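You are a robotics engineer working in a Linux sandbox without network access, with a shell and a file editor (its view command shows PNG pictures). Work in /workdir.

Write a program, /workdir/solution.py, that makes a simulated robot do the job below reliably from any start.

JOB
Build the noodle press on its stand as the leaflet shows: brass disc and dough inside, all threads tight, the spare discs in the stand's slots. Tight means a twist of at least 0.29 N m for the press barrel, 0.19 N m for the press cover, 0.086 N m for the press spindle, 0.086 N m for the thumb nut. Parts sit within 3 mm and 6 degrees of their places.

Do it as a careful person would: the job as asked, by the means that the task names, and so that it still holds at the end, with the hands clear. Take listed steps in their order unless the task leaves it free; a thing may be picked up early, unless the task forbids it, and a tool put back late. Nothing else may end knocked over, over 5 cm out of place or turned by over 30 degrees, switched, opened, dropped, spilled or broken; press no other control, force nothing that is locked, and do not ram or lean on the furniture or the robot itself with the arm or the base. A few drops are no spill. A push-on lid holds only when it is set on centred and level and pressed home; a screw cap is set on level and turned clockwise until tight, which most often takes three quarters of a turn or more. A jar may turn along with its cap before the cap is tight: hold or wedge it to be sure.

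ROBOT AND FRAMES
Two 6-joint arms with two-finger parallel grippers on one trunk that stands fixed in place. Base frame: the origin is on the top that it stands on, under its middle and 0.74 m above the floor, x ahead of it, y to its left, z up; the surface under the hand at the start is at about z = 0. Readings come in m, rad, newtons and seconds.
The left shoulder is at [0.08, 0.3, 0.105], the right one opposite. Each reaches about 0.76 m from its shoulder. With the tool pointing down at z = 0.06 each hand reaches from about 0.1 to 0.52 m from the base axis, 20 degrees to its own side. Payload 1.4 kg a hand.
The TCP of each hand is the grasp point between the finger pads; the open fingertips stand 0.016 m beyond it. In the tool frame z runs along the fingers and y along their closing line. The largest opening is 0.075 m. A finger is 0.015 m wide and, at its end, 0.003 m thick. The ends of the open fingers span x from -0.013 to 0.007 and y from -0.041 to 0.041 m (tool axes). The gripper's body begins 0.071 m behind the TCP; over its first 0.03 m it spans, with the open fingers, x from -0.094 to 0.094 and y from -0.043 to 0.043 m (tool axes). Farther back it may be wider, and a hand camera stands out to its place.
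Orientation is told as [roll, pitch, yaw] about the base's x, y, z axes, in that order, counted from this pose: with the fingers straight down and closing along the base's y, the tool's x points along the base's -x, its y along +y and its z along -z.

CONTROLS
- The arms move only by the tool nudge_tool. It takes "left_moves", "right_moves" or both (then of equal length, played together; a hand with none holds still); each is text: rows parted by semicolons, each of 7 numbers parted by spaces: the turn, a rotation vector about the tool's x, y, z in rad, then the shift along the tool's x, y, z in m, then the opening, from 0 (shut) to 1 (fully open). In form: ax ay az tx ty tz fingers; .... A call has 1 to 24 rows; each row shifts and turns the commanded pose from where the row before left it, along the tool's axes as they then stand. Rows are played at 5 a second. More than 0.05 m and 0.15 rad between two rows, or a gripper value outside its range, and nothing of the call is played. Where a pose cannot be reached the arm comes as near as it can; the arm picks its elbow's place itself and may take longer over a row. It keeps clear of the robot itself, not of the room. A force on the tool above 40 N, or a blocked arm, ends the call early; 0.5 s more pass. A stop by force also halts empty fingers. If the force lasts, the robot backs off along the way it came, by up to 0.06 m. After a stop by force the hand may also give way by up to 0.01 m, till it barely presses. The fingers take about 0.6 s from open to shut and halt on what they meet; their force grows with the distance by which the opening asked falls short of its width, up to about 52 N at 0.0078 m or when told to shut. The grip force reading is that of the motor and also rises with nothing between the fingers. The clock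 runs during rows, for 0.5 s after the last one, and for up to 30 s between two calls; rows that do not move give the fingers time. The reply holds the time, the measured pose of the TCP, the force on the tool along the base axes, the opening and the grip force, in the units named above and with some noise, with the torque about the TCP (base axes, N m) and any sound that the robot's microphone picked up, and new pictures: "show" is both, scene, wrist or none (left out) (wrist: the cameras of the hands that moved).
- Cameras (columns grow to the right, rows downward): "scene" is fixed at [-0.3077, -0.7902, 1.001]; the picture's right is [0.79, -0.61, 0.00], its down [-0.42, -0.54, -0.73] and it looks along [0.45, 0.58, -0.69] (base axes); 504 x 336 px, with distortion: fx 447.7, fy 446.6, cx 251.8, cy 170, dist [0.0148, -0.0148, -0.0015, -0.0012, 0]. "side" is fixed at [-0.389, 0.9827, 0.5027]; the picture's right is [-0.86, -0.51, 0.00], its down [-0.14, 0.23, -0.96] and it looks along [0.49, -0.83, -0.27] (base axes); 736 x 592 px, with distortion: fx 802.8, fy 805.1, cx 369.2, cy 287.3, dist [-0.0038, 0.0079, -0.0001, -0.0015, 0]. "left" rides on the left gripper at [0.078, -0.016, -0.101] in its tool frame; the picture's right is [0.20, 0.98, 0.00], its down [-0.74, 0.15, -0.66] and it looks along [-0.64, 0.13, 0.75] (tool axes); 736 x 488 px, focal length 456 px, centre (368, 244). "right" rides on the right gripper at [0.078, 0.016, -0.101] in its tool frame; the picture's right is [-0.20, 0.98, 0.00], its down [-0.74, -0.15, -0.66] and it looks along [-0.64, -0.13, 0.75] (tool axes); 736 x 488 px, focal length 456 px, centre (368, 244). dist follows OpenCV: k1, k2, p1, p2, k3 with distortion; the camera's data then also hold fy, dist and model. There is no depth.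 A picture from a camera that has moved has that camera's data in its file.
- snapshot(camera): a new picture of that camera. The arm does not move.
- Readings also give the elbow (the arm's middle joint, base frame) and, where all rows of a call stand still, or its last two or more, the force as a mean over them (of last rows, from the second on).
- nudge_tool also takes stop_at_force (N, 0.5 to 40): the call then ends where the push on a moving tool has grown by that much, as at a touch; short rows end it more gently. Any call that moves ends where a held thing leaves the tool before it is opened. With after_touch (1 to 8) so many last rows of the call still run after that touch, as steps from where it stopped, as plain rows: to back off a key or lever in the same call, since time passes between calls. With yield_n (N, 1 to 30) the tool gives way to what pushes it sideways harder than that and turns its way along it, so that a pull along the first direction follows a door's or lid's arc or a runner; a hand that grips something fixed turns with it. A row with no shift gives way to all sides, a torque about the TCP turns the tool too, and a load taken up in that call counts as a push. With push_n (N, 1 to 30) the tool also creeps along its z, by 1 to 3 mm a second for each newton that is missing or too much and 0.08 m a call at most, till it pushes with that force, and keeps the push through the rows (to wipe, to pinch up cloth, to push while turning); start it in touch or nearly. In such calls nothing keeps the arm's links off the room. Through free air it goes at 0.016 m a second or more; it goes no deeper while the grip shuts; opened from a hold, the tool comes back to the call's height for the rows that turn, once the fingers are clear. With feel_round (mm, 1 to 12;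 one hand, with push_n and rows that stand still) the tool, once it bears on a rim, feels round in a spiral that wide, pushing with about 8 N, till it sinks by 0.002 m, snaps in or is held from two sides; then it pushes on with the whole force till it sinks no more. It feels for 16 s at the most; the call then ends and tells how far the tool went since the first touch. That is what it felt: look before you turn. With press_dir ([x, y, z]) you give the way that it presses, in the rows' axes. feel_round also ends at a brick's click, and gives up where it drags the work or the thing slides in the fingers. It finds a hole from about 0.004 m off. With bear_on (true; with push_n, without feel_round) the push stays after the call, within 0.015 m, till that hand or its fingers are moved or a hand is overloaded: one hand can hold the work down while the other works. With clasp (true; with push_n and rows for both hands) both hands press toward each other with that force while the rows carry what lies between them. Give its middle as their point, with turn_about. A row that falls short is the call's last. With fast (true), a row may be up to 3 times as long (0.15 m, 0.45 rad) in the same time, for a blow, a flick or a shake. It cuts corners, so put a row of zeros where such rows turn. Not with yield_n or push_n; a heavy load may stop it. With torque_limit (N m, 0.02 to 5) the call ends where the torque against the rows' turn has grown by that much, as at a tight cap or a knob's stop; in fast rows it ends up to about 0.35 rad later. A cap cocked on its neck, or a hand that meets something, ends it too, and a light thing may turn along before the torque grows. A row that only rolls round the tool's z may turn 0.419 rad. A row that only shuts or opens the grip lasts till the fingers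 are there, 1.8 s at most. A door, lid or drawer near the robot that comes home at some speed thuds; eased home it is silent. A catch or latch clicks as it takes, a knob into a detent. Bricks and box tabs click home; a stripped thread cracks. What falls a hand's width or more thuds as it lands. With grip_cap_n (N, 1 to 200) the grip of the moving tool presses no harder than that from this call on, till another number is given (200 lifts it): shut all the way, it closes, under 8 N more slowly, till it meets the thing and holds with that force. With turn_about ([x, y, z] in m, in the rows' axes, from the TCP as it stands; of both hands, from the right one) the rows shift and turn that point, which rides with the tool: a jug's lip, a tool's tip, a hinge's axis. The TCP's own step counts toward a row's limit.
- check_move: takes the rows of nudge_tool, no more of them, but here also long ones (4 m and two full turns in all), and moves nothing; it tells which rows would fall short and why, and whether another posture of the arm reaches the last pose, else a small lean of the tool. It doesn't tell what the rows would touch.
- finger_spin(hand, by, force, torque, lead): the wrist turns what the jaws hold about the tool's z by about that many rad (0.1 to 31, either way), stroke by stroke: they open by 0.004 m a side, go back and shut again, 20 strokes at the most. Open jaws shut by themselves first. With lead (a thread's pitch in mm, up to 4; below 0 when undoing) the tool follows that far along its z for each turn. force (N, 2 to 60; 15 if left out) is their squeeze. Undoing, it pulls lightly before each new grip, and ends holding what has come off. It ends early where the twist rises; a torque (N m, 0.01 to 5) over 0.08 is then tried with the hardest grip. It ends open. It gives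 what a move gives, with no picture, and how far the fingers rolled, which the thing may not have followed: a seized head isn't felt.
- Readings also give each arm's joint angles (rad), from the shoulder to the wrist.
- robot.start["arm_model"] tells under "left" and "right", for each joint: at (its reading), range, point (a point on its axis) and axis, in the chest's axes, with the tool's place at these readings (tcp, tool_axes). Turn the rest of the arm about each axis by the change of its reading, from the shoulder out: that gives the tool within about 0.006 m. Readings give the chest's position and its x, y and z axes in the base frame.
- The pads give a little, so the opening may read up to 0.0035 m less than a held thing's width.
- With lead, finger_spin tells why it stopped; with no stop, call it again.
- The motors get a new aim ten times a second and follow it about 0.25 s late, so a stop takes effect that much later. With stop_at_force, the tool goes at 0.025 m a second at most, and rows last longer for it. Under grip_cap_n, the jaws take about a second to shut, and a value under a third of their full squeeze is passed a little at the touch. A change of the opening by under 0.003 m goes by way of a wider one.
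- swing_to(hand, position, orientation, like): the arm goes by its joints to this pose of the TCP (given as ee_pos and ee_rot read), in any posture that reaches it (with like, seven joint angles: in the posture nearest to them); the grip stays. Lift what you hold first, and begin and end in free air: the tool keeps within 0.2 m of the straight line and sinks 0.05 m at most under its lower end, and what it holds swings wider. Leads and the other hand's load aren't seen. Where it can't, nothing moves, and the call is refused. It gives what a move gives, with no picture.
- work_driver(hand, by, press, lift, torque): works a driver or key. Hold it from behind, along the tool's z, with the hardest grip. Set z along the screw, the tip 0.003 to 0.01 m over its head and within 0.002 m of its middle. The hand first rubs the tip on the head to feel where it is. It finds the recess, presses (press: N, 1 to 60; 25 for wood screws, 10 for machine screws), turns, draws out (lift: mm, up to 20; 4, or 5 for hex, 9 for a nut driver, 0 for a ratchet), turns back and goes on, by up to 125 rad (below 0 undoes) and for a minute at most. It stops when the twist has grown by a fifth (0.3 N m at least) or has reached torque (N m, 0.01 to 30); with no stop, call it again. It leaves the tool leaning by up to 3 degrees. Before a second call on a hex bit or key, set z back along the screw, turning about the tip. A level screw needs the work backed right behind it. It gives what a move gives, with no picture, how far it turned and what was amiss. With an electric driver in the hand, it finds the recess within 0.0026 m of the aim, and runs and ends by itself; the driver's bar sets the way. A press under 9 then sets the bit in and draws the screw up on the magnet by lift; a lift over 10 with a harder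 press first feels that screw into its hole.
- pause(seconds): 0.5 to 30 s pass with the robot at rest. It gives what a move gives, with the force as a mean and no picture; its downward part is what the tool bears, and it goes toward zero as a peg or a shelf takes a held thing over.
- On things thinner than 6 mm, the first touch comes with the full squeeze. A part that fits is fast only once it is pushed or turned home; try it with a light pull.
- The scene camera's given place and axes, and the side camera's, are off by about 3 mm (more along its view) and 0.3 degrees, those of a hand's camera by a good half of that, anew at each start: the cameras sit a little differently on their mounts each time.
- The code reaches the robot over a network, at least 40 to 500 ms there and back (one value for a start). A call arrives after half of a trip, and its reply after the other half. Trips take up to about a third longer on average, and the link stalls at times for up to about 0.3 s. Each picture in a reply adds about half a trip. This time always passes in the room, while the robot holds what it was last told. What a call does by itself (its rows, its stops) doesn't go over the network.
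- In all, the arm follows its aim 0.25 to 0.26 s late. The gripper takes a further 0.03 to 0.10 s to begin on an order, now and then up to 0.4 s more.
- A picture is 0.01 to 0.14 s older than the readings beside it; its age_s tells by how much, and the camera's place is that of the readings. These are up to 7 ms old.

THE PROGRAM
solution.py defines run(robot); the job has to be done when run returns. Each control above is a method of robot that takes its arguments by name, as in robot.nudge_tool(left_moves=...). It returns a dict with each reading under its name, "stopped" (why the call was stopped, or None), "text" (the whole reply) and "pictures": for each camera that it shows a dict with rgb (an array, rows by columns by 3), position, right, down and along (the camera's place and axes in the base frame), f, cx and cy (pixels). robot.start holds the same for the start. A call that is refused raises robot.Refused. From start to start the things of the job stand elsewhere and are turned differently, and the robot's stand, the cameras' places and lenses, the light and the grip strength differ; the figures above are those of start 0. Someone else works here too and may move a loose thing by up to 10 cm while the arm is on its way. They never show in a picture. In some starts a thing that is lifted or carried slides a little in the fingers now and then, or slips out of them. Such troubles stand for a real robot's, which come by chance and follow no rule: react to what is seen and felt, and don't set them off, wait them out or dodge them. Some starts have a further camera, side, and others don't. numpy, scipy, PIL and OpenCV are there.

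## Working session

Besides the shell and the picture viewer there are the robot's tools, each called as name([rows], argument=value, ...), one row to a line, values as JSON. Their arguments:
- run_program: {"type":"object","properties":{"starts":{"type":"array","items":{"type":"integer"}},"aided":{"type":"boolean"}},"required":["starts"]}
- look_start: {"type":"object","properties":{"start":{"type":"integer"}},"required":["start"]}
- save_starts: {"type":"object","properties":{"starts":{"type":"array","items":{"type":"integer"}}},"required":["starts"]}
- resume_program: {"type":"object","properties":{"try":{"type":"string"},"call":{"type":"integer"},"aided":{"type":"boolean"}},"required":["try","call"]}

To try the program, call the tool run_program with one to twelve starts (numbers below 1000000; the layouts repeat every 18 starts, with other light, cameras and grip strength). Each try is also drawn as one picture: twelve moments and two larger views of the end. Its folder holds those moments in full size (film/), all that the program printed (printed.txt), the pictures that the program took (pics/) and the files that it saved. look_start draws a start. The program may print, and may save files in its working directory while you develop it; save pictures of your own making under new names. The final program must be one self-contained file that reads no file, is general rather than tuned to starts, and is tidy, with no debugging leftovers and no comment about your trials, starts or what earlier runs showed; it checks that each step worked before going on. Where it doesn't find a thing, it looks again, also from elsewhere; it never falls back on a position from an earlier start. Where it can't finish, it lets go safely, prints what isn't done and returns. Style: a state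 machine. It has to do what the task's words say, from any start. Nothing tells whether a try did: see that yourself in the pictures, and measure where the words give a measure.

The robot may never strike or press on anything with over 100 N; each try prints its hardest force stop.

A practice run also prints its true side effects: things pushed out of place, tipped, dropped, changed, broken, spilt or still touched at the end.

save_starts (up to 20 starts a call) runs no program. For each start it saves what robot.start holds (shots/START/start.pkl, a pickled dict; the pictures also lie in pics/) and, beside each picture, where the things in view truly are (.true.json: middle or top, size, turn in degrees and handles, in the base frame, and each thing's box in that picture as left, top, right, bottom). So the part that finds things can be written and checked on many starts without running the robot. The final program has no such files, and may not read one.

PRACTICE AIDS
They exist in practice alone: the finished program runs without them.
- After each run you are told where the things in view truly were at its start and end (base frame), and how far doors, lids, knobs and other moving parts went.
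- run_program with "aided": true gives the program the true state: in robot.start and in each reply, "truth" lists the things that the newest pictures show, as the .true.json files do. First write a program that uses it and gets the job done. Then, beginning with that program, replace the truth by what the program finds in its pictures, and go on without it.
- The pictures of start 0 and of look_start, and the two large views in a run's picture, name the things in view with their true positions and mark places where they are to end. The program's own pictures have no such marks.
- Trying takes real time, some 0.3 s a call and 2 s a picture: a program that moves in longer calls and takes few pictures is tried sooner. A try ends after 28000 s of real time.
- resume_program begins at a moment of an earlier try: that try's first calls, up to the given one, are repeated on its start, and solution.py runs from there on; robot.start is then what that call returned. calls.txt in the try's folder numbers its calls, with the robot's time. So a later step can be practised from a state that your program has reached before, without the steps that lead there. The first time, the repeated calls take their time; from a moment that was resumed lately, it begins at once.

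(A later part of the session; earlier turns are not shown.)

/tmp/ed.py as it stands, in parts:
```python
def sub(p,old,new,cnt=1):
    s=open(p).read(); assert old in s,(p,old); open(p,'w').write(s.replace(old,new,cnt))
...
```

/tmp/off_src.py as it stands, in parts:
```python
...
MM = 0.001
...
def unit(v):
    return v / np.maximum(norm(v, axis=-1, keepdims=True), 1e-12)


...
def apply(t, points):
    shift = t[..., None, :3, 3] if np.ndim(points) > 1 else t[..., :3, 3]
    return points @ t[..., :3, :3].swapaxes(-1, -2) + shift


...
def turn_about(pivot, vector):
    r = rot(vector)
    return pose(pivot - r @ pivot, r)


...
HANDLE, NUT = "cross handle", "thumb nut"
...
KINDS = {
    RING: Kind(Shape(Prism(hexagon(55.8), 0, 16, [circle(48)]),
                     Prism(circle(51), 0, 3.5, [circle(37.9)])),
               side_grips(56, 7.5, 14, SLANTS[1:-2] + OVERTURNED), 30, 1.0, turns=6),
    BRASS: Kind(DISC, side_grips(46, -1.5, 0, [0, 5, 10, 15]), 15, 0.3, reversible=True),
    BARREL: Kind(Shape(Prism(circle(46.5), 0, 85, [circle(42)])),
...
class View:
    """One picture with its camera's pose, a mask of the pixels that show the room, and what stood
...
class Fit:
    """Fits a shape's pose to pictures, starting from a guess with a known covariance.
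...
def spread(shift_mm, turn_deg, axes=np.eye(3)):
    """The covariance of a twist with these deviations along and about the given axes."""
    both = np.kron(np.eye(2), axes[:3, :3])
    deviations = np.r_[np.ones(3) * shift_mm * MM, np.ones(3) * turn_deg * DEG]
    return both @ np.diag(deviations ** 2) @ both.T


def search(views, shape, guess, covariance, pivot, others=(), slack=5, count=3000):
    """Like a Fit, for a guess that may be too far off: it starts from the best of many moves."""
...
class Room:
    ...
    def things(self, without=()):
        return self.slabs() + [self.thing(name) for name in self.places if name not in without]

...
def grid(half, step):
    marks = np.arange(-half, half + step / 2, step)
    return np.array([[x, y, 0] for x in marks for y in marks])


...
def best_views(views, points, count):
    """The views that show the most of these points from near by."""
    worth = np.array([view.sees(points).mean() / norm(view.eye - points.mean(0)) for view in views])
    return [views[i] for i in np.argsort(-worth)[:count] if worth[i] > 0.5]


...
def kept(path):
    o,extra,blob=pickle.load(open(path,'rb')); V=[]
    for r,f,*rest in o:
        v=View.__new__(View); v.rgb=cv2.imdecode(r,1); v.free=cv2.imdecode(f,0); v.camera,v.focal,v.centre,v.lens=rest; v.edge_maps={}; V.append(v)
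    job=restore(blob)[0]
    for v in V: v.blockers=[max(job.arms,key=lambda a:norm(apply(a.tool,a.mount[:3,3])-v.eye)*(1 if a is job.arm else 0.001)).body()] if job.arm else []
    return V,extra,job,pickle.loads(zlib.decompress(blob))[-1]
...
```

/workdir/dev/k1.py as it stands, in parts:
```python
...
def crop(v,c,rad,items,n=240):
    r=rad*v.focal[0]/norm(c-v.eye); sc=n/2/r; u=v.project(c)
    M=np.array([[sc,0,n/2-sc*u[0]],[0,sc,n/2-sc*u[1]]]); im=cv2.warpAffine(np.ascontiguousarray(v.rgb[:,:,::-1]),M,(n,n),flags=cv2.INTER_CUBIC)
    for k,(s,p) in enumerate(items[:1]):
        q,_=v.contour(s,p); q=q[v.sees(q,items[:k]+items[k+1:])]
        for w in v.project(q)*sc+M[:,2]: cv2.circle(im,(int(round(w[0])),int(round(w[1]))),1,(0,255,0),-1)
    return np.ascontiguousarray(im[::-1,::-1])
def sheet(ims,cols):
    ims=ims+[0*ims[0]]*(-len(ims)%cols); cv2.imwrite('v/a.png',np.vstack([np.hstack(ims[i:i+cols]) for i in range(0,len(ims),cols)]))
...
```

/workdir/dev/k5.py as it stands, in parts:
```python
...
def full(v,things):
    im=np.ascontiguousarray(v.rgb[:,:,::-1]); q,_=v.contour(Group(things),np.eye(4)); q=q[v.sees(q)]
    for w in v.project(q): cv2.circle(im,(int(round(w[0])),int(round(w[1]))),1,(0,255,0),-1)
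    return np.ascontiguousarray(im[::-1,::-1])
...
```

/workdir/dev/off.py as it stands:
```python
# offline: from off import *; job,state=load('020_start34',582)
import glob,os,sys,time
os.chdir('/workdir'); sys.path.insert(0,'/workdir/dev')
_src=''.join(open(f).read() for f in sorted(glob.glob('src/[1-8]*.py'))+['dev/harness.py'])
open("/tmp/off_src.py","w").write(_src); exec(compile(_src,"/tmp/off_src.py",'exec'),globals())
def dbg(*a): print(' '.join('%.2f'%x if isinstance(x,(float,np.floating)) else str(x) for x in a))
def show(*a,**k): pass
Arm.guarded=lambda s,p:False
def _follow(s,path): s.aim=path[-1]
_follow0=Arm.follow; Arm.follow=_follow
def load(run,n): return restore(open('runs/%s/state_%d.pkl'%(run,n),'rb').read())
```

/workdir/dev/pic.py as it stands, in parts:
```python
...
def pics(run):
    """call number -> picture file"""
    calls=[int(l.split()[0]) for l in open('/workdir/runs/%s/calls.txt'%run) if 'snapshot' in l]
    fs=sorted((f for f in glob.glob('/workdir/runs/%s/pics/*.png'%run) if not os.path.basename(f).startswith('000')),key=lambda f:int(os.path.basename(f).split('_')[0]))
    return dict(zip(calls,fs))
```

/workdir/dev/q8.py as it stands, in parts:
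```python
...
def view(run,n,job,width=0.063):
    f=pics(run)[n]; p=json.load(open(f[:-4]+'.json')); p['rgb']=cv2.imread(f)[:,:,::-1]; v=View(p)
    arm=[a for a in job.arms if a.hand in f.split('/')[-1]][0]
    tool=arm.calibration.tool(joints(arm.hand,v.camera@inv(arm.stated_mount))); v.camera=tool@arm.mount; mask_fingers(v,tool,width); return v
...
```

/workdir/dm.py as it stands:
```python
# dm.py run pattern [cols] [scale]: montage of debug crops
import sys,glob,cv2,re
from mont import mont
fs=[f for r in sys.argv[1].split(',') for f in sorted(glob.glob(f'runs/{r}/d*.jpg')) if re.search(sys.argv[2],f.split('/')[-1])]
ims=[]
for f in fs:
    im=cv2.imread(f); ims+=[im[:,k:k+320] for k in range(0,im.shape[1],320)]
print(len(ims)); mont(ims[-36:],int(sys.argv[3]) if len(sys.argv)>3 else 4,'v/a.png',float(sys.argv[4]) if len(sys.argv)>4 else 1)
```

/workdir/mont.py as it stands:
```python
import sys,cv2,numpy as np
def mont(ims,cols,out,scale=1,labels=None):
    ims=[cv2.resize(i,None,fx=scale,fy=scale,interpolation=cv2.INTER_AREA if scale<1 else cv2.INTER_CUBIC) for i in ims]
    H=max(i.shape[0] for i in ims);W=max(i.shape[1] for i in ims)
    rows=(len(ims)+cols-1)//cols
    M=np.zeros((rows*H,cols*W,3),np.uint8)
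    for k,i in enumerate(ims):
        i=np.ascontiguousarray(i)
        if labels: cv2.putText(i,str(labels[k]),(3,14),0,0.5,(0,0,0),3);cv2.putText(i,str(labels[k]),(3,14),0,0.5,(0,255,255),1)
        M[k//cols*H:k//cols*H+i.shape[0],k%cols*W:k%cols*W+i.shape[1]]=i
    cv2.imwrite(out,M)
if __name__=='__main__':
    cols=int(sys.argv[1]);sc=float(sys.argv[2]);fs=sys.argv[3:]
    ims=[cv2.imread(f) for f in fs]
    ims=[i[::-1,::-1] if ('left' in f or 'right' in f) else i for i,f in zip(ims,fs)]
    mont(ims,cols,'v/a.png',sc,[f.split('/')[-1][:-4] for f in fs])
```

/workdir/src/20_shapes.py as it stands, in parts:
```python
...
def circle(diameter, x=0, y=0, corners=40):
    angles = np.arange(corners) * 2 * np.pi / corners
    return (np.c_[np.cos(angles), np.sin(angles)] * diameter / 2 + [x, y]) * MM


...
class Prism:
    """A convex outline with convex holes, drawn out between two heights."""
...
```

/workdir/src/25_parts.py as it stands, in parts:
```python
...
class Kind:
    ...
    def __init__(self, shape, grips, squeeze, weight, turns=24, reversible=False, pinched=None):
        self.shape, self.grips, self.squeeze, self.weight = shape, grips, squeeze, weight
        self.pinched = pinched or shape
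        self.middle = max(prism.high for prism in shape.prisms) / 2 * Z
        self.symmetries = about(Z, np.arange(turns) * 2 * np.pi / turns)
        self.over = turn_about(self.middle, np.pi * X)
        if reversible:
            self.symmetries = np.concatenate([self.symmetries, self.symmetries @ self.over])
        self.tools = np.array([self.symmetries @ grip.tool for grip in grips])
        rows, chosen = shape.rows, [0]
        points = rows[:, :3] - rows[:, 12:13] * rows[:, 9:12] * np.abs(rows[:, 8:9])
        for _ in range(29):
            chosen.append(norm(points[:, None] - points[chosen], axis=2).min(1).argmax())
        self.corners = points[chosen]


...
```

```bash
cd /workdir; awk '/== find thumb/{f=1} f' runs/033_start98/log.txt | grep -v -E "aligned|way |cal |^ +File|^ +[a-z~]|creep 0|s stand" | sed -e 's/yaw [-0-9]* //g' | cut -c1-130 | head -62
```

```text
 770  1095 == find thumb nut real 1401
 770  1095 == pick thumb nut real 1401
 770  1095 grasp right grip 16 pitch 30.00 total 7.95 take 2.16 min 0.74 0.14 relays 45
 777  1115 refit thumb nut 0.61 136 [-1.03 -0.36 -3.28  0.28  0.29  0.37]
 779  1118 refit thumb nut 0.51 144 [ 0.62  1.91 -1.88 -0.12  0.49  0.26]
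 784  1124   creep 1.00 [ 1.   -0.59  0.43  0.11 -0.24  0.05] [ -4.05 -11.14   0.64  -6.16   3.69  -5.97]
 785  1125 width 24.70 27.30
 786  1127   !! MOVED thumb nut [0.511, -0.436, 0.01] [0.507, -0.431, 0.029] 116.00 2
 787  1127 in hand 0.47 93 [-0.87 -0.06  0.34  0.06 -0.16  0.04] gain 0.07 width 24.70
 787  1127 == carry thumb nut real 1436
 787  1127 delivery inf relayed 5.20
 787  1127 == regrip thumb nut real 1436
 791  1137 in hand 0.52 93 [ 0.44  0.14 -0.44  0.04 -0.08  0.02] gain 0.01 width 24.70
 795  1142   creep 1.00 [-1.06 -0.24  0.36 -0.04  0.26  0.11] [ -2.93  10.21   2.22 -20.16 -10.38  11.76]
 800  1146   lowered -6.56 [ 1.05  4.46  0.91  1.2  -0.25  0.07]
 804  1151 refit thumb nut 0.56 158 [-2.52  6.71 -0.06 -1.03  0.95  1.17]
 804  1151 == pick thumb nut real 1462
 804  1151 grasp left grip 13 pitch 31.40 total 1.76 take 1.55 min 1.21 0.14 relays 0
 810  1161 refit thumb nut 0.55 117 [ 3.86  2.14  0.13 -0.27  0.26  0.61]
 812  1163 refit thumb nut 0.49 113 [ 0.65 -0.59 -0.01 -0.03  0.02 -0.37]
 816  1167   creep 1.00 [-3.    0.79 -2.35 -0.04  0.46 -0.27] [ -0.9   24.51 -14.38 -10.06 -16.5   -6.73]
 817  1169 width 23.40 26.00
 818  1171   !! MOVED thumb nut [0.243, 0.119, 0.024] [0.24, 0.121, 0.057] -44.00 89
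 819  1171 in hand 0.42 86 [-0.87  0.3  -0.24  0.05  0.   -0.08] gain 0.03 width 23.40
 819  1171 == carry thumb nut real 1480
 821  1176 == aim thumb nut real 1484
 822  1176 in hand 0.52 86 [-0.2  -0.01  0.27  0.05 -0.01 -0.09] gain 0.02 width 23.40
 826  1182 stand 0.44 0.51 31 [ 1.82 -1.1   0.   -0.   -0.    0.07] was [40. 25.]
 827  1182 in hand 0.53 87 [-0.11 -0.07  0.19  0.02 -0.   -0.04] gain 0.01 width 23.40
 827  1182   sight 0.48 73 [1.2  0.1  0.01 0.11 0.12 0.  ] 0.15
 827  1182   sight 0.54 87 [ 1.34 -0.5   0.19  0.11  0.24 -0.01] 0.15
 827  1182 sighted [ 0.78 -0.29  0.17  0.06  0.09 -0.  ]
 827  1182 == insert thumb nut real 1497
 832  1190   creep 1.00 [ 0.47 -0.38  6.02 -0.77 -0.45 -0.03] [  5.86   4.21  -1.01 -12.22 -14.66  -5.43]
 832  1190   TRUTH umb nut [ 378 -126  225  244] tilt 179 spindle [ 381 -125  122  225] tilt 0
 832  1190   lowered 6.03 [ 0.52 -0.44 12.04 -0.77 -0.45 -0.03]
 833  1195   rubbed 0 [-0.23 -2.99 12.07 -1.16 -0.73 -0.64] [-1.4, 4.1, -2.0]
 833  1195   TRUTH umb nut [ 379 -127  225  244] tilt 179 spindle [ 381 -125  122  225] tilt 0
 833  1195   lowered 6.06 [-0.23 -2.99 12.07 -1.16 -0.73 -0.64]
 834  1200   rubbed 1 [ 0.83 -2.64 12.08 -1.03 -0.67 -0.5 ] [-1.3, 5.1, -3.2]
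 834  1200   TRUTH umb nut [ 381 -127  225  244] tilt 179 spindle [ 380 -125  122  225] tilt 0
 834  1200   lowered 6.09 [ 0.83 -2.64 12.08 -1.03 -0.67 -0.5 ]
 835  1206   rubbed 2 [-0.71 -2.87 12.07 -1.13 -0.74 -0.7 ] [-3.1, 5.7, -3.4]
 835  1206   TRUTH umb nut [ 379 -127  225  244] tilt 179 spindle [ 381 -125  122  225] tilt 0
 835  1206   lowered 6.13 [-0.71 -2.87 12.07 -1.13 -0.74 -0.7 ]
 836  1211   rubbed 3 [ 0.28 -2.51 12.31 -1.19 -0.74 -0.35] [-1.3, 1.5, -0.1]
 836  1211   TRUTH umb nut [ 380 -127  225  244] tilt 179 spindle [ 381 -125  122  225] tilt 0
 836  1211   lowered 6.16 [ 0.28 -2.51 12.31 -1.19 -0.74 -0.35]
 837  1217   rubbed 4 [ 1.29 -3.05 12.2  -0.9  -0.89 -0.26] [-1.2, 3.8, -1.3]
 837  1217   TRUTH umb nut [ 381 -127  225  244] tilt 179 spindle [ 381 -125  122  225] tilt 0
 837  1217   lowered 6.19 [ 1.29 -3.05 12.2  -0.9  -0.89 -0.26]
 838  1222   rubbed 5 [ 1.66 -1.74 12.32 -1.18 -0.85 -0.41] [1.1, 0.2, 1.6]
 838  1222   TRUTH umb nut [ 381 -126  225  244] tilt 179 spindle [ 381 -125  122  225] tilt 0
 838  1222   lowered 6.22 [ 1.66 -1.74 12.32 -1.18 -0.85 -0.41]
 839  1228   rubbed 6 [ 1.43 -1.49 12.13 -0.96 -0.73 -0.03] [-1.3, 3.7, -1.5]
 839  1228   TRUTH umb nut [ 381 -126  225  244] tilt 179 spindle [ 381 -125  122  225] tilt 0
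 839  1228   lowered 6.25 [ 1.43 -1.49 12.13 -0.96 -0.73 -0.03]
 840  1233   rubbed 7 [ 1.74  1.47 12.08 -0.72 -0.73  0.23] [-1.8, 4.2, -2.9]
 840  1233   TRUTH umb nut [ 381 -123  225  244] tilt 179 spindle [ 381 -125  122  225] tilt 0
 840  1233   lowered 6.28 [ 1.74  1.47 12.08 -0.72 -0.73  0.23]
 841  1239   rubbed 8 [ 0.06  1.02 12.03 -0.71 -0.57 -0.42] [-1.6, 4.0, -2.8]
 841  1239   TRUTH umb nut [ 380 -123  225  244] tilt 179 spindle [ 381 -125  122  225] tilt 0
```

```bash
cd /workdir; grep "find thumb nut" runs/033_start98/log.txt | head -3 | cut -c1-150; python3 dm.py 033_start98 'd0(777|779|787|804|810|812|819|827)' 4
```

```text
  84    87 find thumb nut 0.40 (array([ 510.82, -438.36,    9.15]), np.float64(180.0))
 770  1095 == find thumb nut real 1401
10
```

View /workdir/v/a.png

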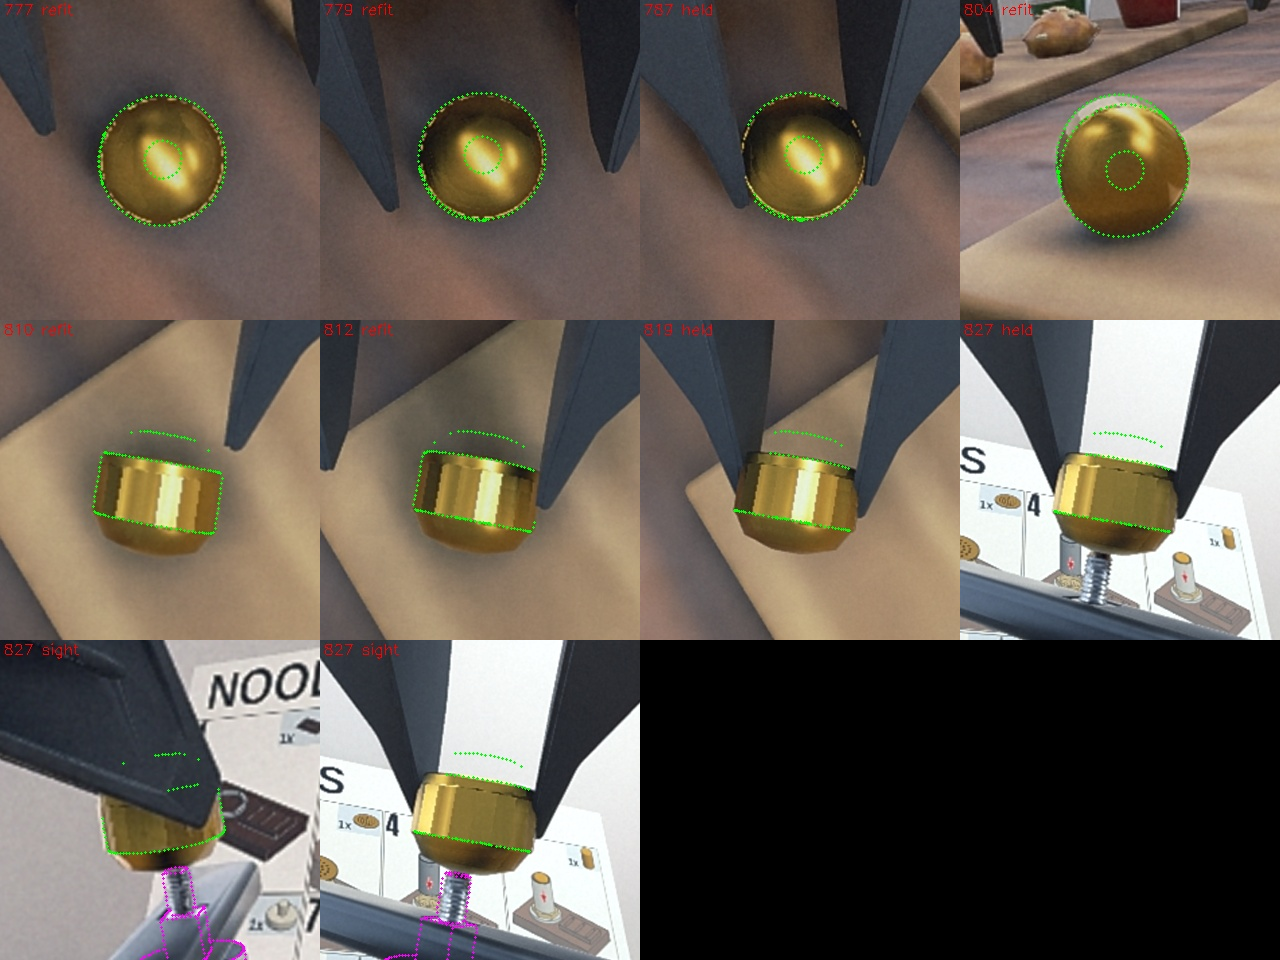

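```bash
cd /workdir; cat src/30_vision.py
```

```text
# ---------------------------------------------------------------------------------------------
# Vision: shapes are fitted to the edges in pictures
# ---------------------------------------------------------------------------------------------

def camera_pose(picture):
    axes = np.c_[picture["right"], picture["down"], picture["along"]]
    return pose(picture["position"], Rotation.from_matrix(axes).as_matrix())


class View:
    """One picture with its camera's pose, a mask of the pixels that show the room, and what stood
    in the way as it was taken."""

    def __init__(self, picture):
        self.focal = np.array([picture["f"], picture.get("fy", picture["f"])])
        self.centre = np.array([picture["cx"], picture["cy"]]) - 0.5
        self.lens = np.vstack([np.c_[np.diag(self.focal), self.centre], Z])
        self.rgb = np.ascontiguousarray(picture["rgb"], np.uint8)
        if "dist" in picture:
            self.rgb = cv2.undistort(self.rgb, self.lens, np.array(picture["dist"], float))
        self.camera = camera_pose(picture)
        self.free = np.zeros(self.rgb.shape[:2], np.uint8)
        self.free[3:-3, 3:-3] = 1
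        self.edge_maps, self.blockers = {}, []

    @property
    @lru_cache(6)
    def lab(self):
        lab = cv2.cvtColor(self.rgb.astype(np.float32) / 255, cv2.COLOR_RGB2Lab)
        return cv2.GaussianBlur(lab, (0, 0), 0.6)

    @property
    def eye(self):
        return self.camera[:3, 3]

    def project(self, points):
        local = (points - self.eye) @ self.camera[:3, :3]
        return local[..., :2] / np.maximum(local[..., 2:], 1e-4) * self.focal + self.centre

    def rays(self, pixels):
        flat = (pixels - self.centre) / self.focal
        return np.concatenate([flat, np.ones_like(flat[..., :1])], -1) @ self.camera[:3, :3].T

    def index(self, pixels):
        rows, columns = self.free.shape
        return (np.clip(pixels[..., 1] + 0.5, 0, rows - 1).astype(int),
                np.clip(pixels[..., 0] + 0.5, 0, columns - 1).astype(int))

    def outline(self, points):
        """A mask of the pixels that a convex body with these corners covers."""
        mask = np.zeros_like(self.free)
        if ((points - self.eye) @ self.camera[:3, 2]).min() > 0.01:
            hull = cv2.convexHull(np.round(self.project(points)).astype(np.int32))
            cv2.fillConvexPoly(mask, hull, 1)
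        return mask

    def without(self, things):
        """The same view with the pixels of these things masked."""
        view = copy(self)
        view.free = self.free.copy()
        for shape, place in things:
            for prism in shape.prisms:
                view.free[self.outline(apply(place, prism.corners)) > 0] = 0
        view.free = cv2.erode(view.free, np.ones((7, 7), np.uint8))
        return view

    def sees(self, points, others=()):
        seen = self.free[self.index(self.project(points))] > 0
        seen[seen] = ~hidden(points[seen], self.eye, [*others, *self.blockers])
        return seen

    def contour(self, shape, place):
        """The shape's edge points that face the camera, with their normals in the picture."""
        points, tangents = shape.contour(apply(inv(place), self.eye))
        points, tangents = apply(place, points), tangents @ place[:3, :3].T
        along = unit(self.project(points + 1e-4 * tangents) - self.project(points))
        return points, np.c_[-along[:, 1], along[:, 0]]

    def edges_near(self, pixels, normals, reach):
        """Offsets along each normal at which the picture has an edge, and how clear each is."""
        steps = np.arange(-reach - 4, reach + 5)
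        tangents = np.c_[normals[:, 1], -normals[:, 0]]
        profile = 0
        for side in (-2, -1, 0, 1, 2):
            grid = (pixels + side * tangents)[:, None] + steps[:, None] * normals[:, None]
            profile += cv2.remap(self.lab, grid.astype(np.float32), None, cv2.INTER_LINEAR,
                                 borderMode=cv2.BORDER_REPLICATE) / 5
        slope = norm(profile[:, 2:] - profile[:, :-2], axis=2) / 2
        before, middle, after = slope[:, 2:-4], slope[:, 3:-3], slope[:, 4:-2]
        rise = np.maximum(middle - np.minimum(slope[:, :-6], slope[:, 6:]), 0)
        peak = (middle >= before) & (middle > after)
        fine = (after - before) / np.maximum(2 * (2 * middle - before - after), 1e-6)
        offsets = steps[4:-4] + np.clip(fine, -0.5, 0.5)
        free = self.free[self.index(pixels[:, None] + offsets[..., None] * normals[:, None])]
        return offsets, peak * free * clearness(rise)

    def edge_map(self, slack):
        """For eight directions and every other pixel: how much more of an edge lies near it than
        all around, in percent."""
        if slack not in self.edge_maps:
            dx, dy = (cv2.Sobel(self.lab, -1, *order, scale=1 / 8) for order in ((1, 0), (0, 1)))
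            xx, xy, yy = (cv2.GaussianBlur(cv2.transform(a * b, np.ones((1, 3))), (0, 0), 0.7)
                          for a, b in ((dx, dx), (dx, dy), (dy, dy)))
            strength = np.sqrt(np.hypot(xx - yy, 2 * xy))
            clear = clearness(np.maximum(strength - 0.8 * cv2.blur(strength, (9, 9)), 0) * 1.5)
            angle = np.arctan2(2 * xy, xx - yy)
            disc = cv2.getStructuringElement(cv2.MORPH_ELLIPSE, (2 * slack + 1,) * 2)
            maps = []
            for k in range(8):
                match = np.clip(2 * np.cos(angle - np.float32(k * np.pi / 4)) - 0.8, 0, 1)
                grown = cv2.dilate((100 * clear * match).astype(np.uint8), disc)
                clutter = cv2.blur(grown, (61, 61))
                maps.append(cv2.GaussianBlur(grown, (0, 0), 0.5 * slack).astype(np.int16) - clutter)
            self.edge_maps[slack] = np.array(maps)[:, ::2, ::2].astype(np.int8)
        return self.edge_maps[slack]


def clearness(rise):
    return rise ** 2 / (rise ** 2 + 1.5 * rise + 1.5)


def direction_bin(normals):
    return np.round(np.arctan2(normals[:, 1], normals[:, 0]) * 8 / np.pi).astype(int) % 8


def rate_moves(views, shape, place, moves, slack, most=200):
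    """For each small move of a shape: the share of its edges that the pictures bear out."""
    hits, counts = np.zeros(len(moves)), np.zeros(len(moves))
    for view in views:
        points, normals = view.contour(shape, place)
        stride = len(points) // most + 1
        points = np.c_[points, np.ones(len(points))][::stride].astype(np.float32)
        matrices = (view.lens @ inv(view.camera)[:3] @ moves).astype(np.float32)
        across, down, depth = matrices.transpose(1, 0, 2) @ points.T
        depth = np.maximum(depth, 1e-4)
        free = view.free[::2, ::2]
        height, width = free.shape
        pixels = (np.clip(down / depth / 2 + 0.5, 0, height - 1).astype(np.int32) * width
                  + np.clip(across / depth / 2 + 0.5, 0, width - 1).astype(np.int32))
        found = view.edge_map(slack).take(pixels + direction_bin(normals[::stride]) * free.size)
        free = free.take(pixels).astype(np.int8)
        hits += (found * free).mean(1) / 100
        counts += free.mean(1)
    return hits / (counts + 0.5)


class Fit:
    """Fits a shape's pose to pictures, starting from a guess with a known covariance.

    place is the result, information what the pictures tell of it (for twists about the pivot),
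    score the share of its edges that were found, and count how many were looked for.
    """

    def __init__(self, views, shape, guess, covariance, reaches=(6, 3), others=(), pivot=None,
                 start=None):
        self.pivot = guess[:3, 3] if pivot is None else pivot
        self.place = guess if start is None else start
        self.information, self.score, self.count = np.zeros((6, 6)), 0.0, 0
        prior = inv(covariance)
        for reach in reaches:
            found = [self.sample(view, shape, reach, others) for view in views]
            found = [sample for sample in found if sample]
            if not found:
                self.score, self.count = 0.0, 0
                return
            slopes, offsets, weights = (np.vstack(column) for column in zip(*found))
            gone, step = twist_between(guess, self.place, self.pivot), np.zeros(6)
            for spread in np.geomspace(reach / 2, max(0.7, reach / 5), 8):
                misses = offsets - (slopes @ step)[:, None]
                likely = weights * np.exp(-0.5 * (misses / spread) ** 2)
                share = likely / (likely.sum(1, keepdims=True) + 0.25) / (1.5 * spread) ** 2
                self.information = (slopes.T * share.sum(1)) @ slopes
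                pull = slopes.T @ (share * offsets).sum(1) - prior @ gone
                step = np.linalg.solve(self.information + prior, pull)
            self.place = twisted(self.place, step, self.pivot)
            self.score, self.count = likely.max(1).mean(), len(slopes)

    @property
    def merit(self):
        return self.score * self.count / (self.count + 20)

    def sample(self, view, shape, reach, others):
        points, normals = view.contour(shape, self.place)
        seen = view.sees(points, others)
        if not seen.any():
            return None
        points, normals = points[seen], normals[seen]
        pixels = view.project(points)
        push = np.stack([((view.project(points + 1e-5 * axis) - pixels) * normals).sum(1) / 1e-5
                         for axis in (X, Y, Z)], 1)
        slopes = np.c_[push, np.cross(points - self.pivot, push)]
        return (slopes, *view.edges_near(pixels, normals, reach))


def spread(shift_mm, turn_deg, axes=np.eye(3)):
    """The covariance of a twist with these deviations along and about the given axes."""
    both = np.kron(np.eye(2), axes[:3, :3])
    deviations = np.r_[np.ones(3) * shift_mm * MM, np.ones(3) * turn_deg * DEG]
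    return both @ np.diag(deviations ** 2) @ both.T


def search(views, shape, guess, covariance, pivot, others=(), slack=5, count=3000):
    """Like a Fit, for a guess that may be too far off: it starts from the best of many moves."""
    twists = np.random.default_rng(0).multivariate_normal(np.zeros(6), covariance, count)
    moves = twisted(np.eye(4), twists, pivot)
    best = np.argsort(-rate_moves(views, shape, guess, moves, slack))[:4]
    fits = [Fit(views, shape, guess, 3 * covariance, (2 * slack + 2, slack + 2, 4, 2), others,
                pivot, start) for start in (guess, *(moves[best] @ guess))]
    return max(fits, key=lambda fit: fit.merit)


def trace(views, shape, guess, covariance, pivot, others):
    """A Fit, with a search to follow where it finds too little."""
    fit = Fit(views, shape, guess, covariance, (6, 4, 2), others, pivot)
    if fit.score > 0.42 or fit.count < 30:
        return fit
    wider = search(views, shape, guess, covariance, pivot, others)
    return wider if wider.merit > fit.merit + 0.04 else fit
```

```bash
cd /workdir; cat src/20_shapes.py; cat dev/k1.py dev/pic.py dev/ed.py
```

```text
# ---------------------------------------------------------------------------------------------
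# Shapes: everything is a stack of upright prisms, given in millimetres
# ---------------------------------------------------------------------------------------------

ROUND = 12  # an outline with so many corners stands for a circle


def circle(diameter, x=0, y=0, corners=40):
    angles = np.arange(corners) * 2 * np.pi / corners
    return (np.c_[np.cos(angles), np.sin(angles)] * diameter / 2 + [x, y]) * MM


def hexagon(flats, x=0, y=0):
    return circle(flats / np.cos(30 * DEG), x, y, 6)


def rectangle(length, width, x=0, y=0):
    return (np.array([[1, 1], [-1, 1], [-1, -1], [1, -1]]) * [length / 2, width / 2] + [x, y]) * MM


def side_normals(outline):
    along = unit(np.roll(outline, -1, 0) - outline)
    return np.c_[along[:, 1], -along[:, 0]]


def distance_beside(outline, points):
    if len(outline) >= ROUND:
        centre = outline.mean(0)
        return norm(points[..., :2] - centre, axis=-1) - norm(outline[0] - centre)
    normals = side_normals(outline)
    return (points[..., :2] @ normals.T - (normals * outline).sum(1)).max(-1)


def span_inside(outline, grow, points, rays):
    """Where along each ray it enters and leaves a convex outline."""
    normals = side_normals(outline)
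    room = (normals * outline).sum(1) + grow - points[:, :2] @ normals.T
    speed = rays[:, :2] @ normals.T + 1e-12
    cut = room / speed
    return np.where(speed < 0, cut, -np.inf).max(1), np.where(speed > 0, cut, np.inf).min(1)


class Prism:
    """A convex outline with convex holes, drawn out between two heights."""

    def __init__(self, outline, low, high, holes=(), bevel=0.0, spacing=2.0, rims=(True, True)):
        self.outline, self.holes = outline, holes
        self.low, self.high, self.bevel = low * MM, high * MM, bevel * MM
        self.spacing, self.rims = spacing * MM, rims
        self.corners = np.array([[*corner, z] for z in (self.low, self.high) for corner in outline])

    def edges(self):
        """Rows of point, tangent, the two face normals, bevel and sharpness along all edges."""
        rows = []

        def add(a, b, face, other, bevel, sharp):
            count = max(1, round(norm(b - a) / self.spacing))
            for part in (np.arange(count) + 0.5) / count:
                rows.append([*(a + part * (b - a)), *unit(b - a), *face, *other, bevel, sharp])

        for outline, way in [(self.outline, 1)] + [(hole, -1) for hole in self.holes]:
            faces = np.c_[way * side_normals(outline), np.zeros(len(outline))]
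            bevel = self.bevel if way > 0 else 0
            for i, (a, b) in enumerate(zip(outline, np.roll(outline, -1, 0))):
                for z, face, drawn in zip((self.low, self.high), (-Z, Z), self.rims):
                    if drawn:
                        add(np.r_[a, z], np.r_[b, z], face, faces[i], bevel, bevel < 5 * MM)
                if way > 0:
                    sharp = len(outline) < ROUND
                    add(np.r_[a, self.low + bevel], np.r_[a, self.high - bevel],
                        faces[i - 1], faces[i], bevel * sharp, sharp)
        return np.array(rows)

    def hides(self, points, eye):
        slack = 0.3 * self.bevel + 0.25 * MM
        rays = eye - points
        heights = np.array([[self.low + slack], [self.high - slack]])
        cuts = (heights - points[:, 2]) / (rays[:, 2] + 1e-12)
        enter, leave = span_inside(self.outline, -slack, points, rays)
        enter = np.maximum(np.maximum(enter, cuts.min(0)), 0)
        leave = np.minimum(np.minimum(leave, cuts.max(0)), 1)
        hidden = enter < leave
        for hole in self.holes:
            first, last = span_inside(hole, slack, points, rays)
            hidden &= (first > enter) | (last < leave)
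        return hidden

    def distance(self, points):
        """About how far the points lie outside of it."""
        beside = distance_beside(self.outline, points)
        for hole in self.holes:
            beside = np.maximum(beside, -distance_beside(hole, points))
        over = np.maximum(self.low - points[..., 2], points[..., 2] - self.high)
        return np.where((beside > 0) & (over > 0), np.hypot(beside, over), np.maximum(beside, over))


class Shape:
    def __init__(self, *prisms):
        self.prisms = prisms
        self.rows = np.vstack([prism.edges() for prism in prisms])

    def hides(self, points, eye):
        return np.any([prism.hides(points, eye) for prism in self.prisms], 0)

    def distance(self, points):
        return np.min([prism.distance(points) for prism in self.prisms], 0)

    def contour(self, eye):
        """Points and tangents of the edges that an eye sees, all in the shape's own frame."""
        rays = eye - self.rows[:, :3]
        one, two = (rays * self.rows[:, 6:9]).sum(1) > 0, (rays * self.rows[:, 9:12]).sum(1) > 0
        shown = (one != two) | (one & (self.rows[:, 13] > 0))
        rows, rays, border = self.rows[shown], rays[shown], (one != two)[shown]
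        outward = unit(rows[:, 6:9] + rows[:, 9:12])
        grazing = unit(np.cross(rows[:, 3:6], rays))
        grazing *= np.sign((grazing * outward).sum(1))[:, None]
        bulge = np.where(border[:, None], grazing, outward) - np.sqrt(2) * outward
        points = rows[:, :3] + rows[:, 12:13] * bulge
        seen = ~self.hides(points, eye)
        return points[seen], rows[seen, 3:6]


class Group:
    """Several shapes, each at its place, that count as one."""

    def __init__(self, members):
        self.members = members

    def contour(self, eye):
        found = []
        for index, (shape, place) in enumerate(self.members):
            points, tangents = shape.contour(apply(inv(place), eye))
            points, tangents = apply(place, points), tangents @ place[:3, :3].T
            seen = ~hidden(points, eye, self.members[:index] + self.members[index + 1:])
            found.append((points[seen], tangents[seen]))
        return [np.vstack(column) for column in zip(*found)]


class Balls(NamedTuple):
    centres: np.ndarray
    radii: np.ndarray

    def hides(self, points, eye):
        rays, offsets = unit(eye - points)[:, None], self.centres - points[:, None]
        along = np.clip((offsets * rays).sum(2), 0, norm(eye - points, axis=1)[:, None])
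        return (norm(offsets - along[..., None] * rays, axis=2) < self.radii + 2 * MM).any(1)


def hidden(points, eye, things):
    """Which points lie behind any of these pairs of a shape and its place."""
    behind = np.zeros(len(points), bool)
    for shape, place in things:
        back = inv(place)
        behind[~behind] = shape.hides(apply(back, points[~behind]), apply(back, eye))
    return behind


class Wires:
    """Edges that are always in sight."""

    def __init__(self, lines):
        points, tangents = [], []
        for a, b in lines:
            count = int(norm(b - a) / MM) + 2
            points += [a + (b - a) * (i + 0.5) / count for i in range(count)]
            tangents += [unit(b - a)] * count
        self.points, self.tangents = np.array(points), np.array(tangents)

    def contour(self, eye):
        return self.points, self.tangents


from off import *
def crop(v,c,rad,items,n=240):
    r=rad*v.focal[0]/norm(c-v.eye); sc=n/2/r; u=v.project(c)
    M=np.array([[sc,0,n/2-sc*u[0]],[0,sc,n/2-sc*u[1]]]); im=cv2.warpAffine(np.ascontiguousarray(v.rgb[:,:,::-1]),M,(n,n),flags=cv2.INTER_CUBIC)
    for k,(s,p) in enumerate(items[:1]):
        q,_=v.contour(s,p); q=q[v.sees(q,items[:k]+items[k+1:])]
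        for w in v.project(q)*sc+M[:,2]: cv2.circle(im,(int(round(w[0])),int(round(w[1]))),1,(0,255,0),-1)
    return np.ascontiguousarray(im[::-1,::-1])
def sheet(ims,cols):
    ims=ims+[0*ims[0]]*(-len(ims)%cols); cv2.imwrite('v/a.png',np.vstack([np.hstack(ims[i:i+cols]) for i in range(0,len(ims),cols)]))
if __name__=='__main__':
  ims=[]
  for f in sorted(glob.glob('runs/%s/k_%s_*.pkl'%(sys.argv[1],sys.argv[2]))):
    V,seat,job,T=kept(f)
    if sys.argv[3] in job.step.name:
        ims+=[crop(v,apply(seat,job.step.kind.middle),0.045,[(job.step.kind.shape,seat)]+job.room.things([job.step.name]),200) for v in V]
  sheet(ims[:24],6)
import glob,re,os
def pics(run):
    """call number -> picture file"""
    calls=[int(l.split()[0]) for l in open('/workdir/runs/%s/calls.txt'%run) if 'snapshot' in l]
    fs=sorted((f for f in glob.glob('/workdir/runs/%s/pics/*.png'%run) if not os.path.basename(f).startswith('000')),key=lambda f:int(os.path.basename(f).split('_')[0]))
    return dict(zip(calls,fs))
def sub(p,old,new,cnt=1):
    s=open(p).read(); assert old in s,(p,old); open(p,'w').write(s.replace(old,new,cnt))
def between(p,a,b,new):
    s=open(p).read(); i=s.index(a); j=s.index(b,i) if b else len(s); open(p,'w').write(s[:i]+new+s[j:])
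```

```bash
cd /workdir; rm -rf src_old7; cp -r src src_old7; cd dev; export OMP_NUM_THREADS=1 OPENBLAS_NUM_THREADS=1; cat > n1.py <<'E'
from q8 import *
run='033_start97'; job,_=load(run,906); P=pics(run); B=job.room.board
V=[view(run,n,job,0) for n in P if 815<n<=940]
ims=[]
for c,r in (([0.01,0.165,0.016],0.03),([-0.045,-0.255,0.016],0.07),(apply(inv(B),np.array([0.488,-0.106,0.012])),0.04)):
    c=apply(B,np.array(c))
    for v in best_views(V,c+grid(0.02,0.02),4): ims.append(crop(v,c,r,[],300))
sheet(ims,4)
E
python3 n1.py
```

```text
(no output)
```

View /workdir/v/a.png

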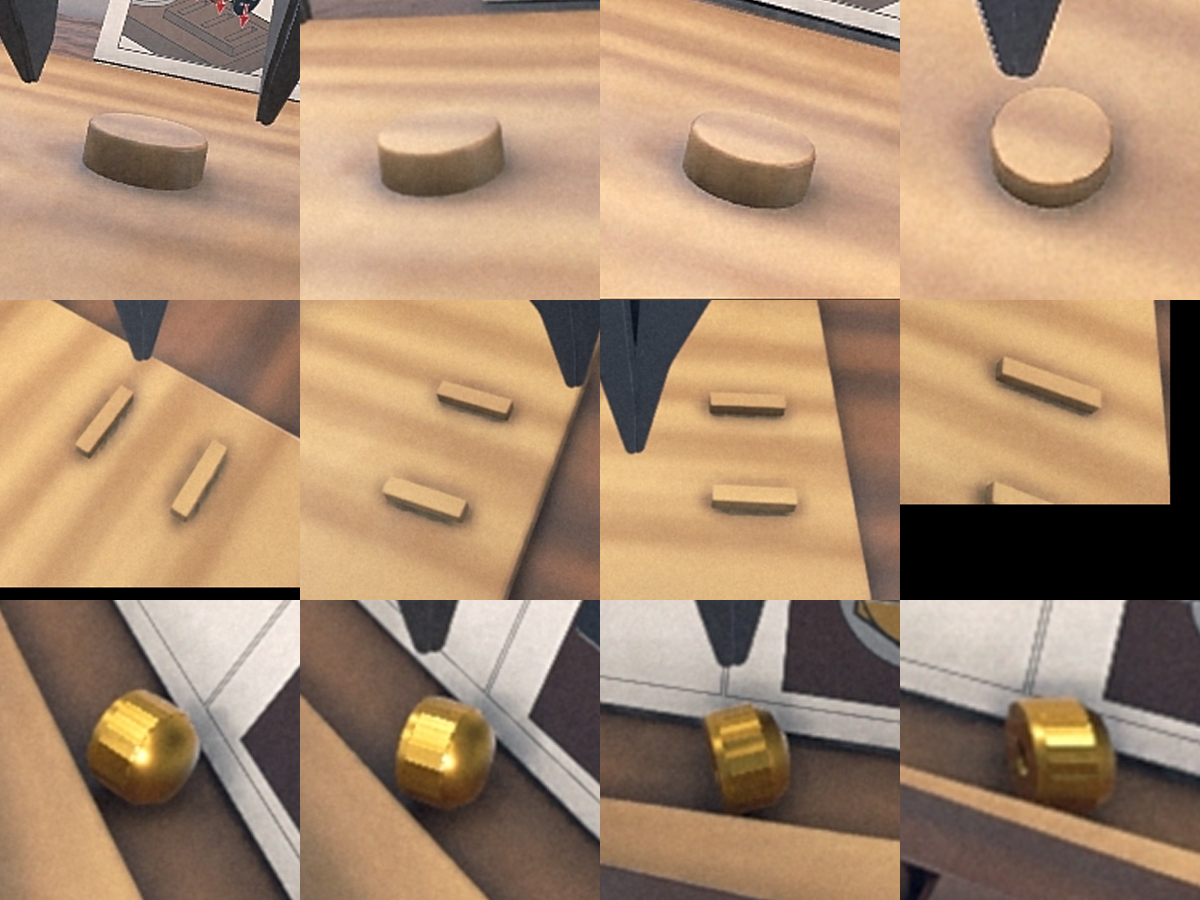

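```bash
cd /workdir/dev; export OMP_NUM_THREADS=1 OPENBLAS_NUM_THREADS=1; python3 - <<'E'
from ed import *
p='../src/20_shapes.py'
sub(p,'''class Shape:
''','''class Dome(Prism):
    """A round cap, given by diameters and their heights. Only its outline shows."""

    def __init__(self, *profile):
        self.rings = np.array([np.c_[circle(diameter), np.full(40, z * MM)] for diameter, z in profile])
        super().__init__(circle(profile[1][0]), profile[0][1], profile[1][1])
        self.high = profile[-1][1] * MM

    def edges(self):
        rings, nexts = self.rings, np.roll(self.rings, -1, 1)
        faces = unit(np.cross((nexts - rings)[:-1], np.diff(rings, axis=0)))
        rows = [((rings + nexts)[1:-1] / 2, unit(nexts - rings)[1:-1], faces[:-1], faces[1:])]
        rows += [(rings[:-1] + part * np.diff(rings, axis=0), unit(np.diff(rings, axis=0)),
                  np.roll(faces, 1, 1), faces) for part in np.arange(0.1, 1, 0.2)]
        rows = np.vstack([np.concatenate(row, -1).reshape(-1, 12) for row in rows])
        return np.c_[rows, np.zeros((len(rows), 2))]


class Shape:
''')
E
cat > n2.py <<'E'
from q8 import *
from scipy.optimize import minimize
D=[]
for run,ns in (('033_start98',(810,812)),):
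    job,_=load(run,804); pl=job.room.places[NUT]@turn_about(6.2*MM*Z,np.pi*X)
    for n in ns: D.append((view(run,n,job,0.042),pl,[]))
for f in sorted(glob.glob('runs/033_*/k_aim_*.pkl')+glob.glob('runs/024_*/k_aim_*.pkl')):
    V,g,job,T=kept(f)
    if job.step.name==NUT and T[NUT]['tilt']<10: D+=[(v,g,job.room.things()) for v in V]
for f in sorted(glob.glob('runs/033_*/k_check_*.pkl')):
    V,g,job,T=kept(f)
    if job.step.name==NUT: D+=[(v,g,[]) for v in V]
D=[(v,search([v],KINDS[NUT].shape,g,spread(2.5,1.5),g[:3,3],o).place,o) for v,g,o in D]
pickle.dump([(v.rgb,v.free,v.camera,v.focal,v.centre,v.lens,g) for v,g,o in D],open('/tmp/nut.pkl','wb'))
sh=Shape(KINDS[NUT].shape.prisms[0],Dome((24,12.4),(17,16.2),(6,18),(0.1,18.1)))
print(len(D)); sheet([crop(v,apply(g,9*MM*Z),0.018,[(sh,g)],250) for v,g,o in D[:20]],5)
E
python3 n2.py
```

```text
19
```

View /workdir/v/a.png

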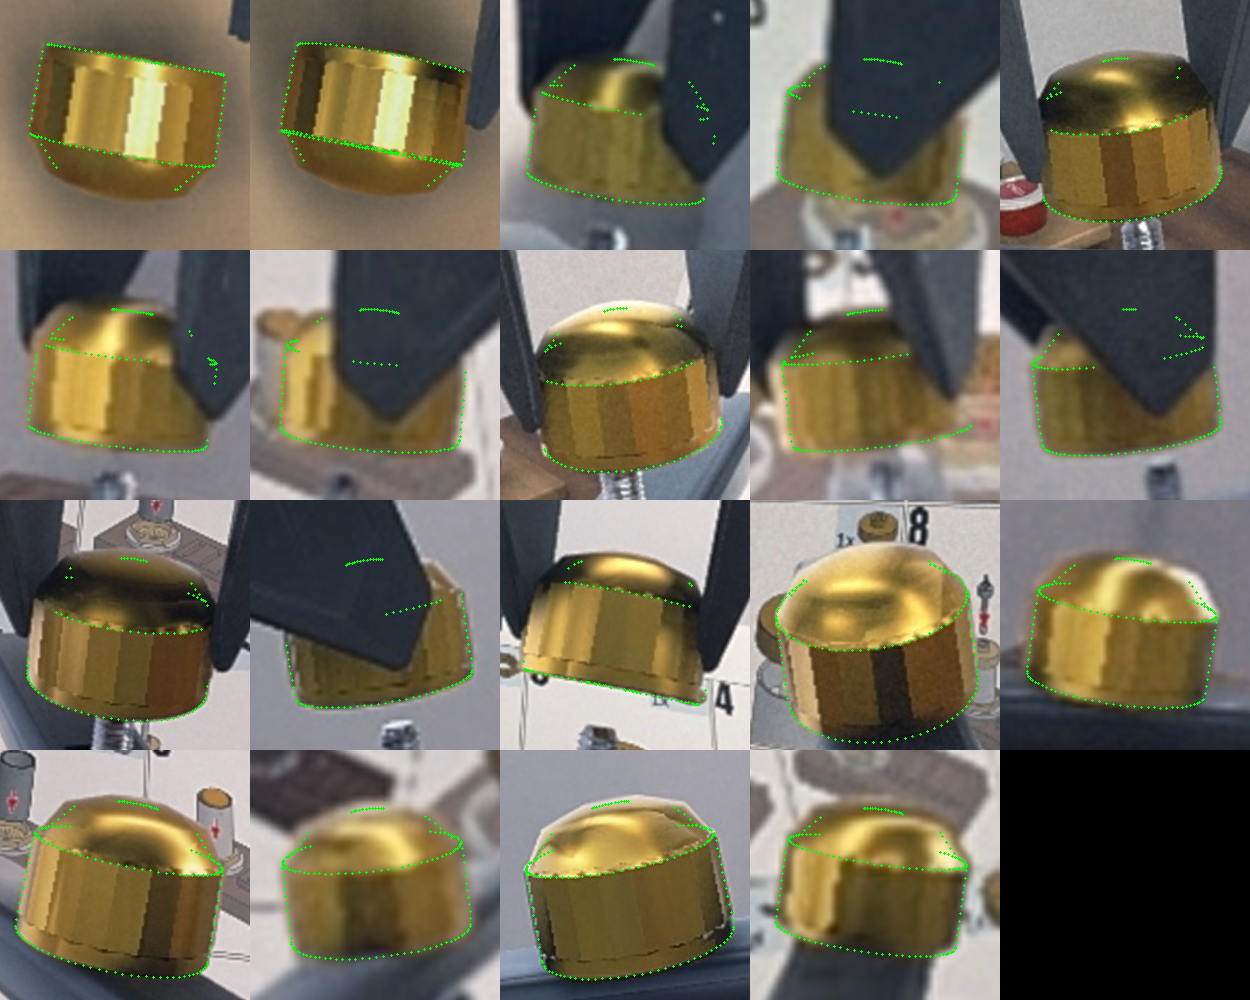

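```bash
cd /workdir/dev; export OMP_NUM_THREADS=1 OPENBLAS_NUM_THREADS=1; python3 - <<'E'
from ed import *
sub('../src/20_shapes.py','''        self.high = profile[-1][1] * MM
''','')
sub('../src/25_parts.py','max(prism.high for prism in shape.prisms) / 2 * Z','shape.rows[:, 2].max() / 2 * Z')
E
cat > n3.py <<'E'
from q8 import *
D=[]
for r in pickle.load(open('/tmp/nut.pkl','rb')):
    v=View.__new__(View); v.rgb,v.free,v.camera,v.focal,v.centre,v.lens,g=r; v.edge_maps={}; v.blockers=[]; D.append((v,g))
E=[D[i] for i in(0,1,4,7,10,12,13,15,17)]
def shape(p): return Shape(Prism(circle(p[6]), 0, p[7], [circle(7.5, corners=24)], bevel=0.5, spacing=1),Dome((p[0],p[7]),(p[1],p[2]),(p[3],p[4]),(0.1,p[5])))
def f(p):
    s=shape(p); return np.mean([Fit([v],s,g,spread(1,1),(4,2)).score for v,g in E])
p=np.array([24.5,20.5,16.2,10,18.6,19,26,12.4]); b=f(p); print(b,np.mean([Fit([v],KINDS[NUT].shape,g,spread(1,1),(4,2)).score for v,g in E]))
for st in(.8,.4,.2):
  for i in (0,1,2,3,4,7):
    for s in(st,-st):
        while True:
            q=p.copy(); q[i]+=s; c=f(q)
            if c>b and q[4]<19: p,b=q,c
            else: break
print(p,b); sh=shape(p)
sheet([crop(v,apply(g,9*MM*Z),0.018,[(sh,Fit([v],sh,g,spread(1,1),(4,2)).place)],250) for v,g in E+D[-1:]],5)
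E
python3 n3.py
```

```text
0.5992882954617383 0.5943328232558744
[24.9 21.3 16.2  8.4 18.6 19.  26.  12.4] 0.6155670789000172
```

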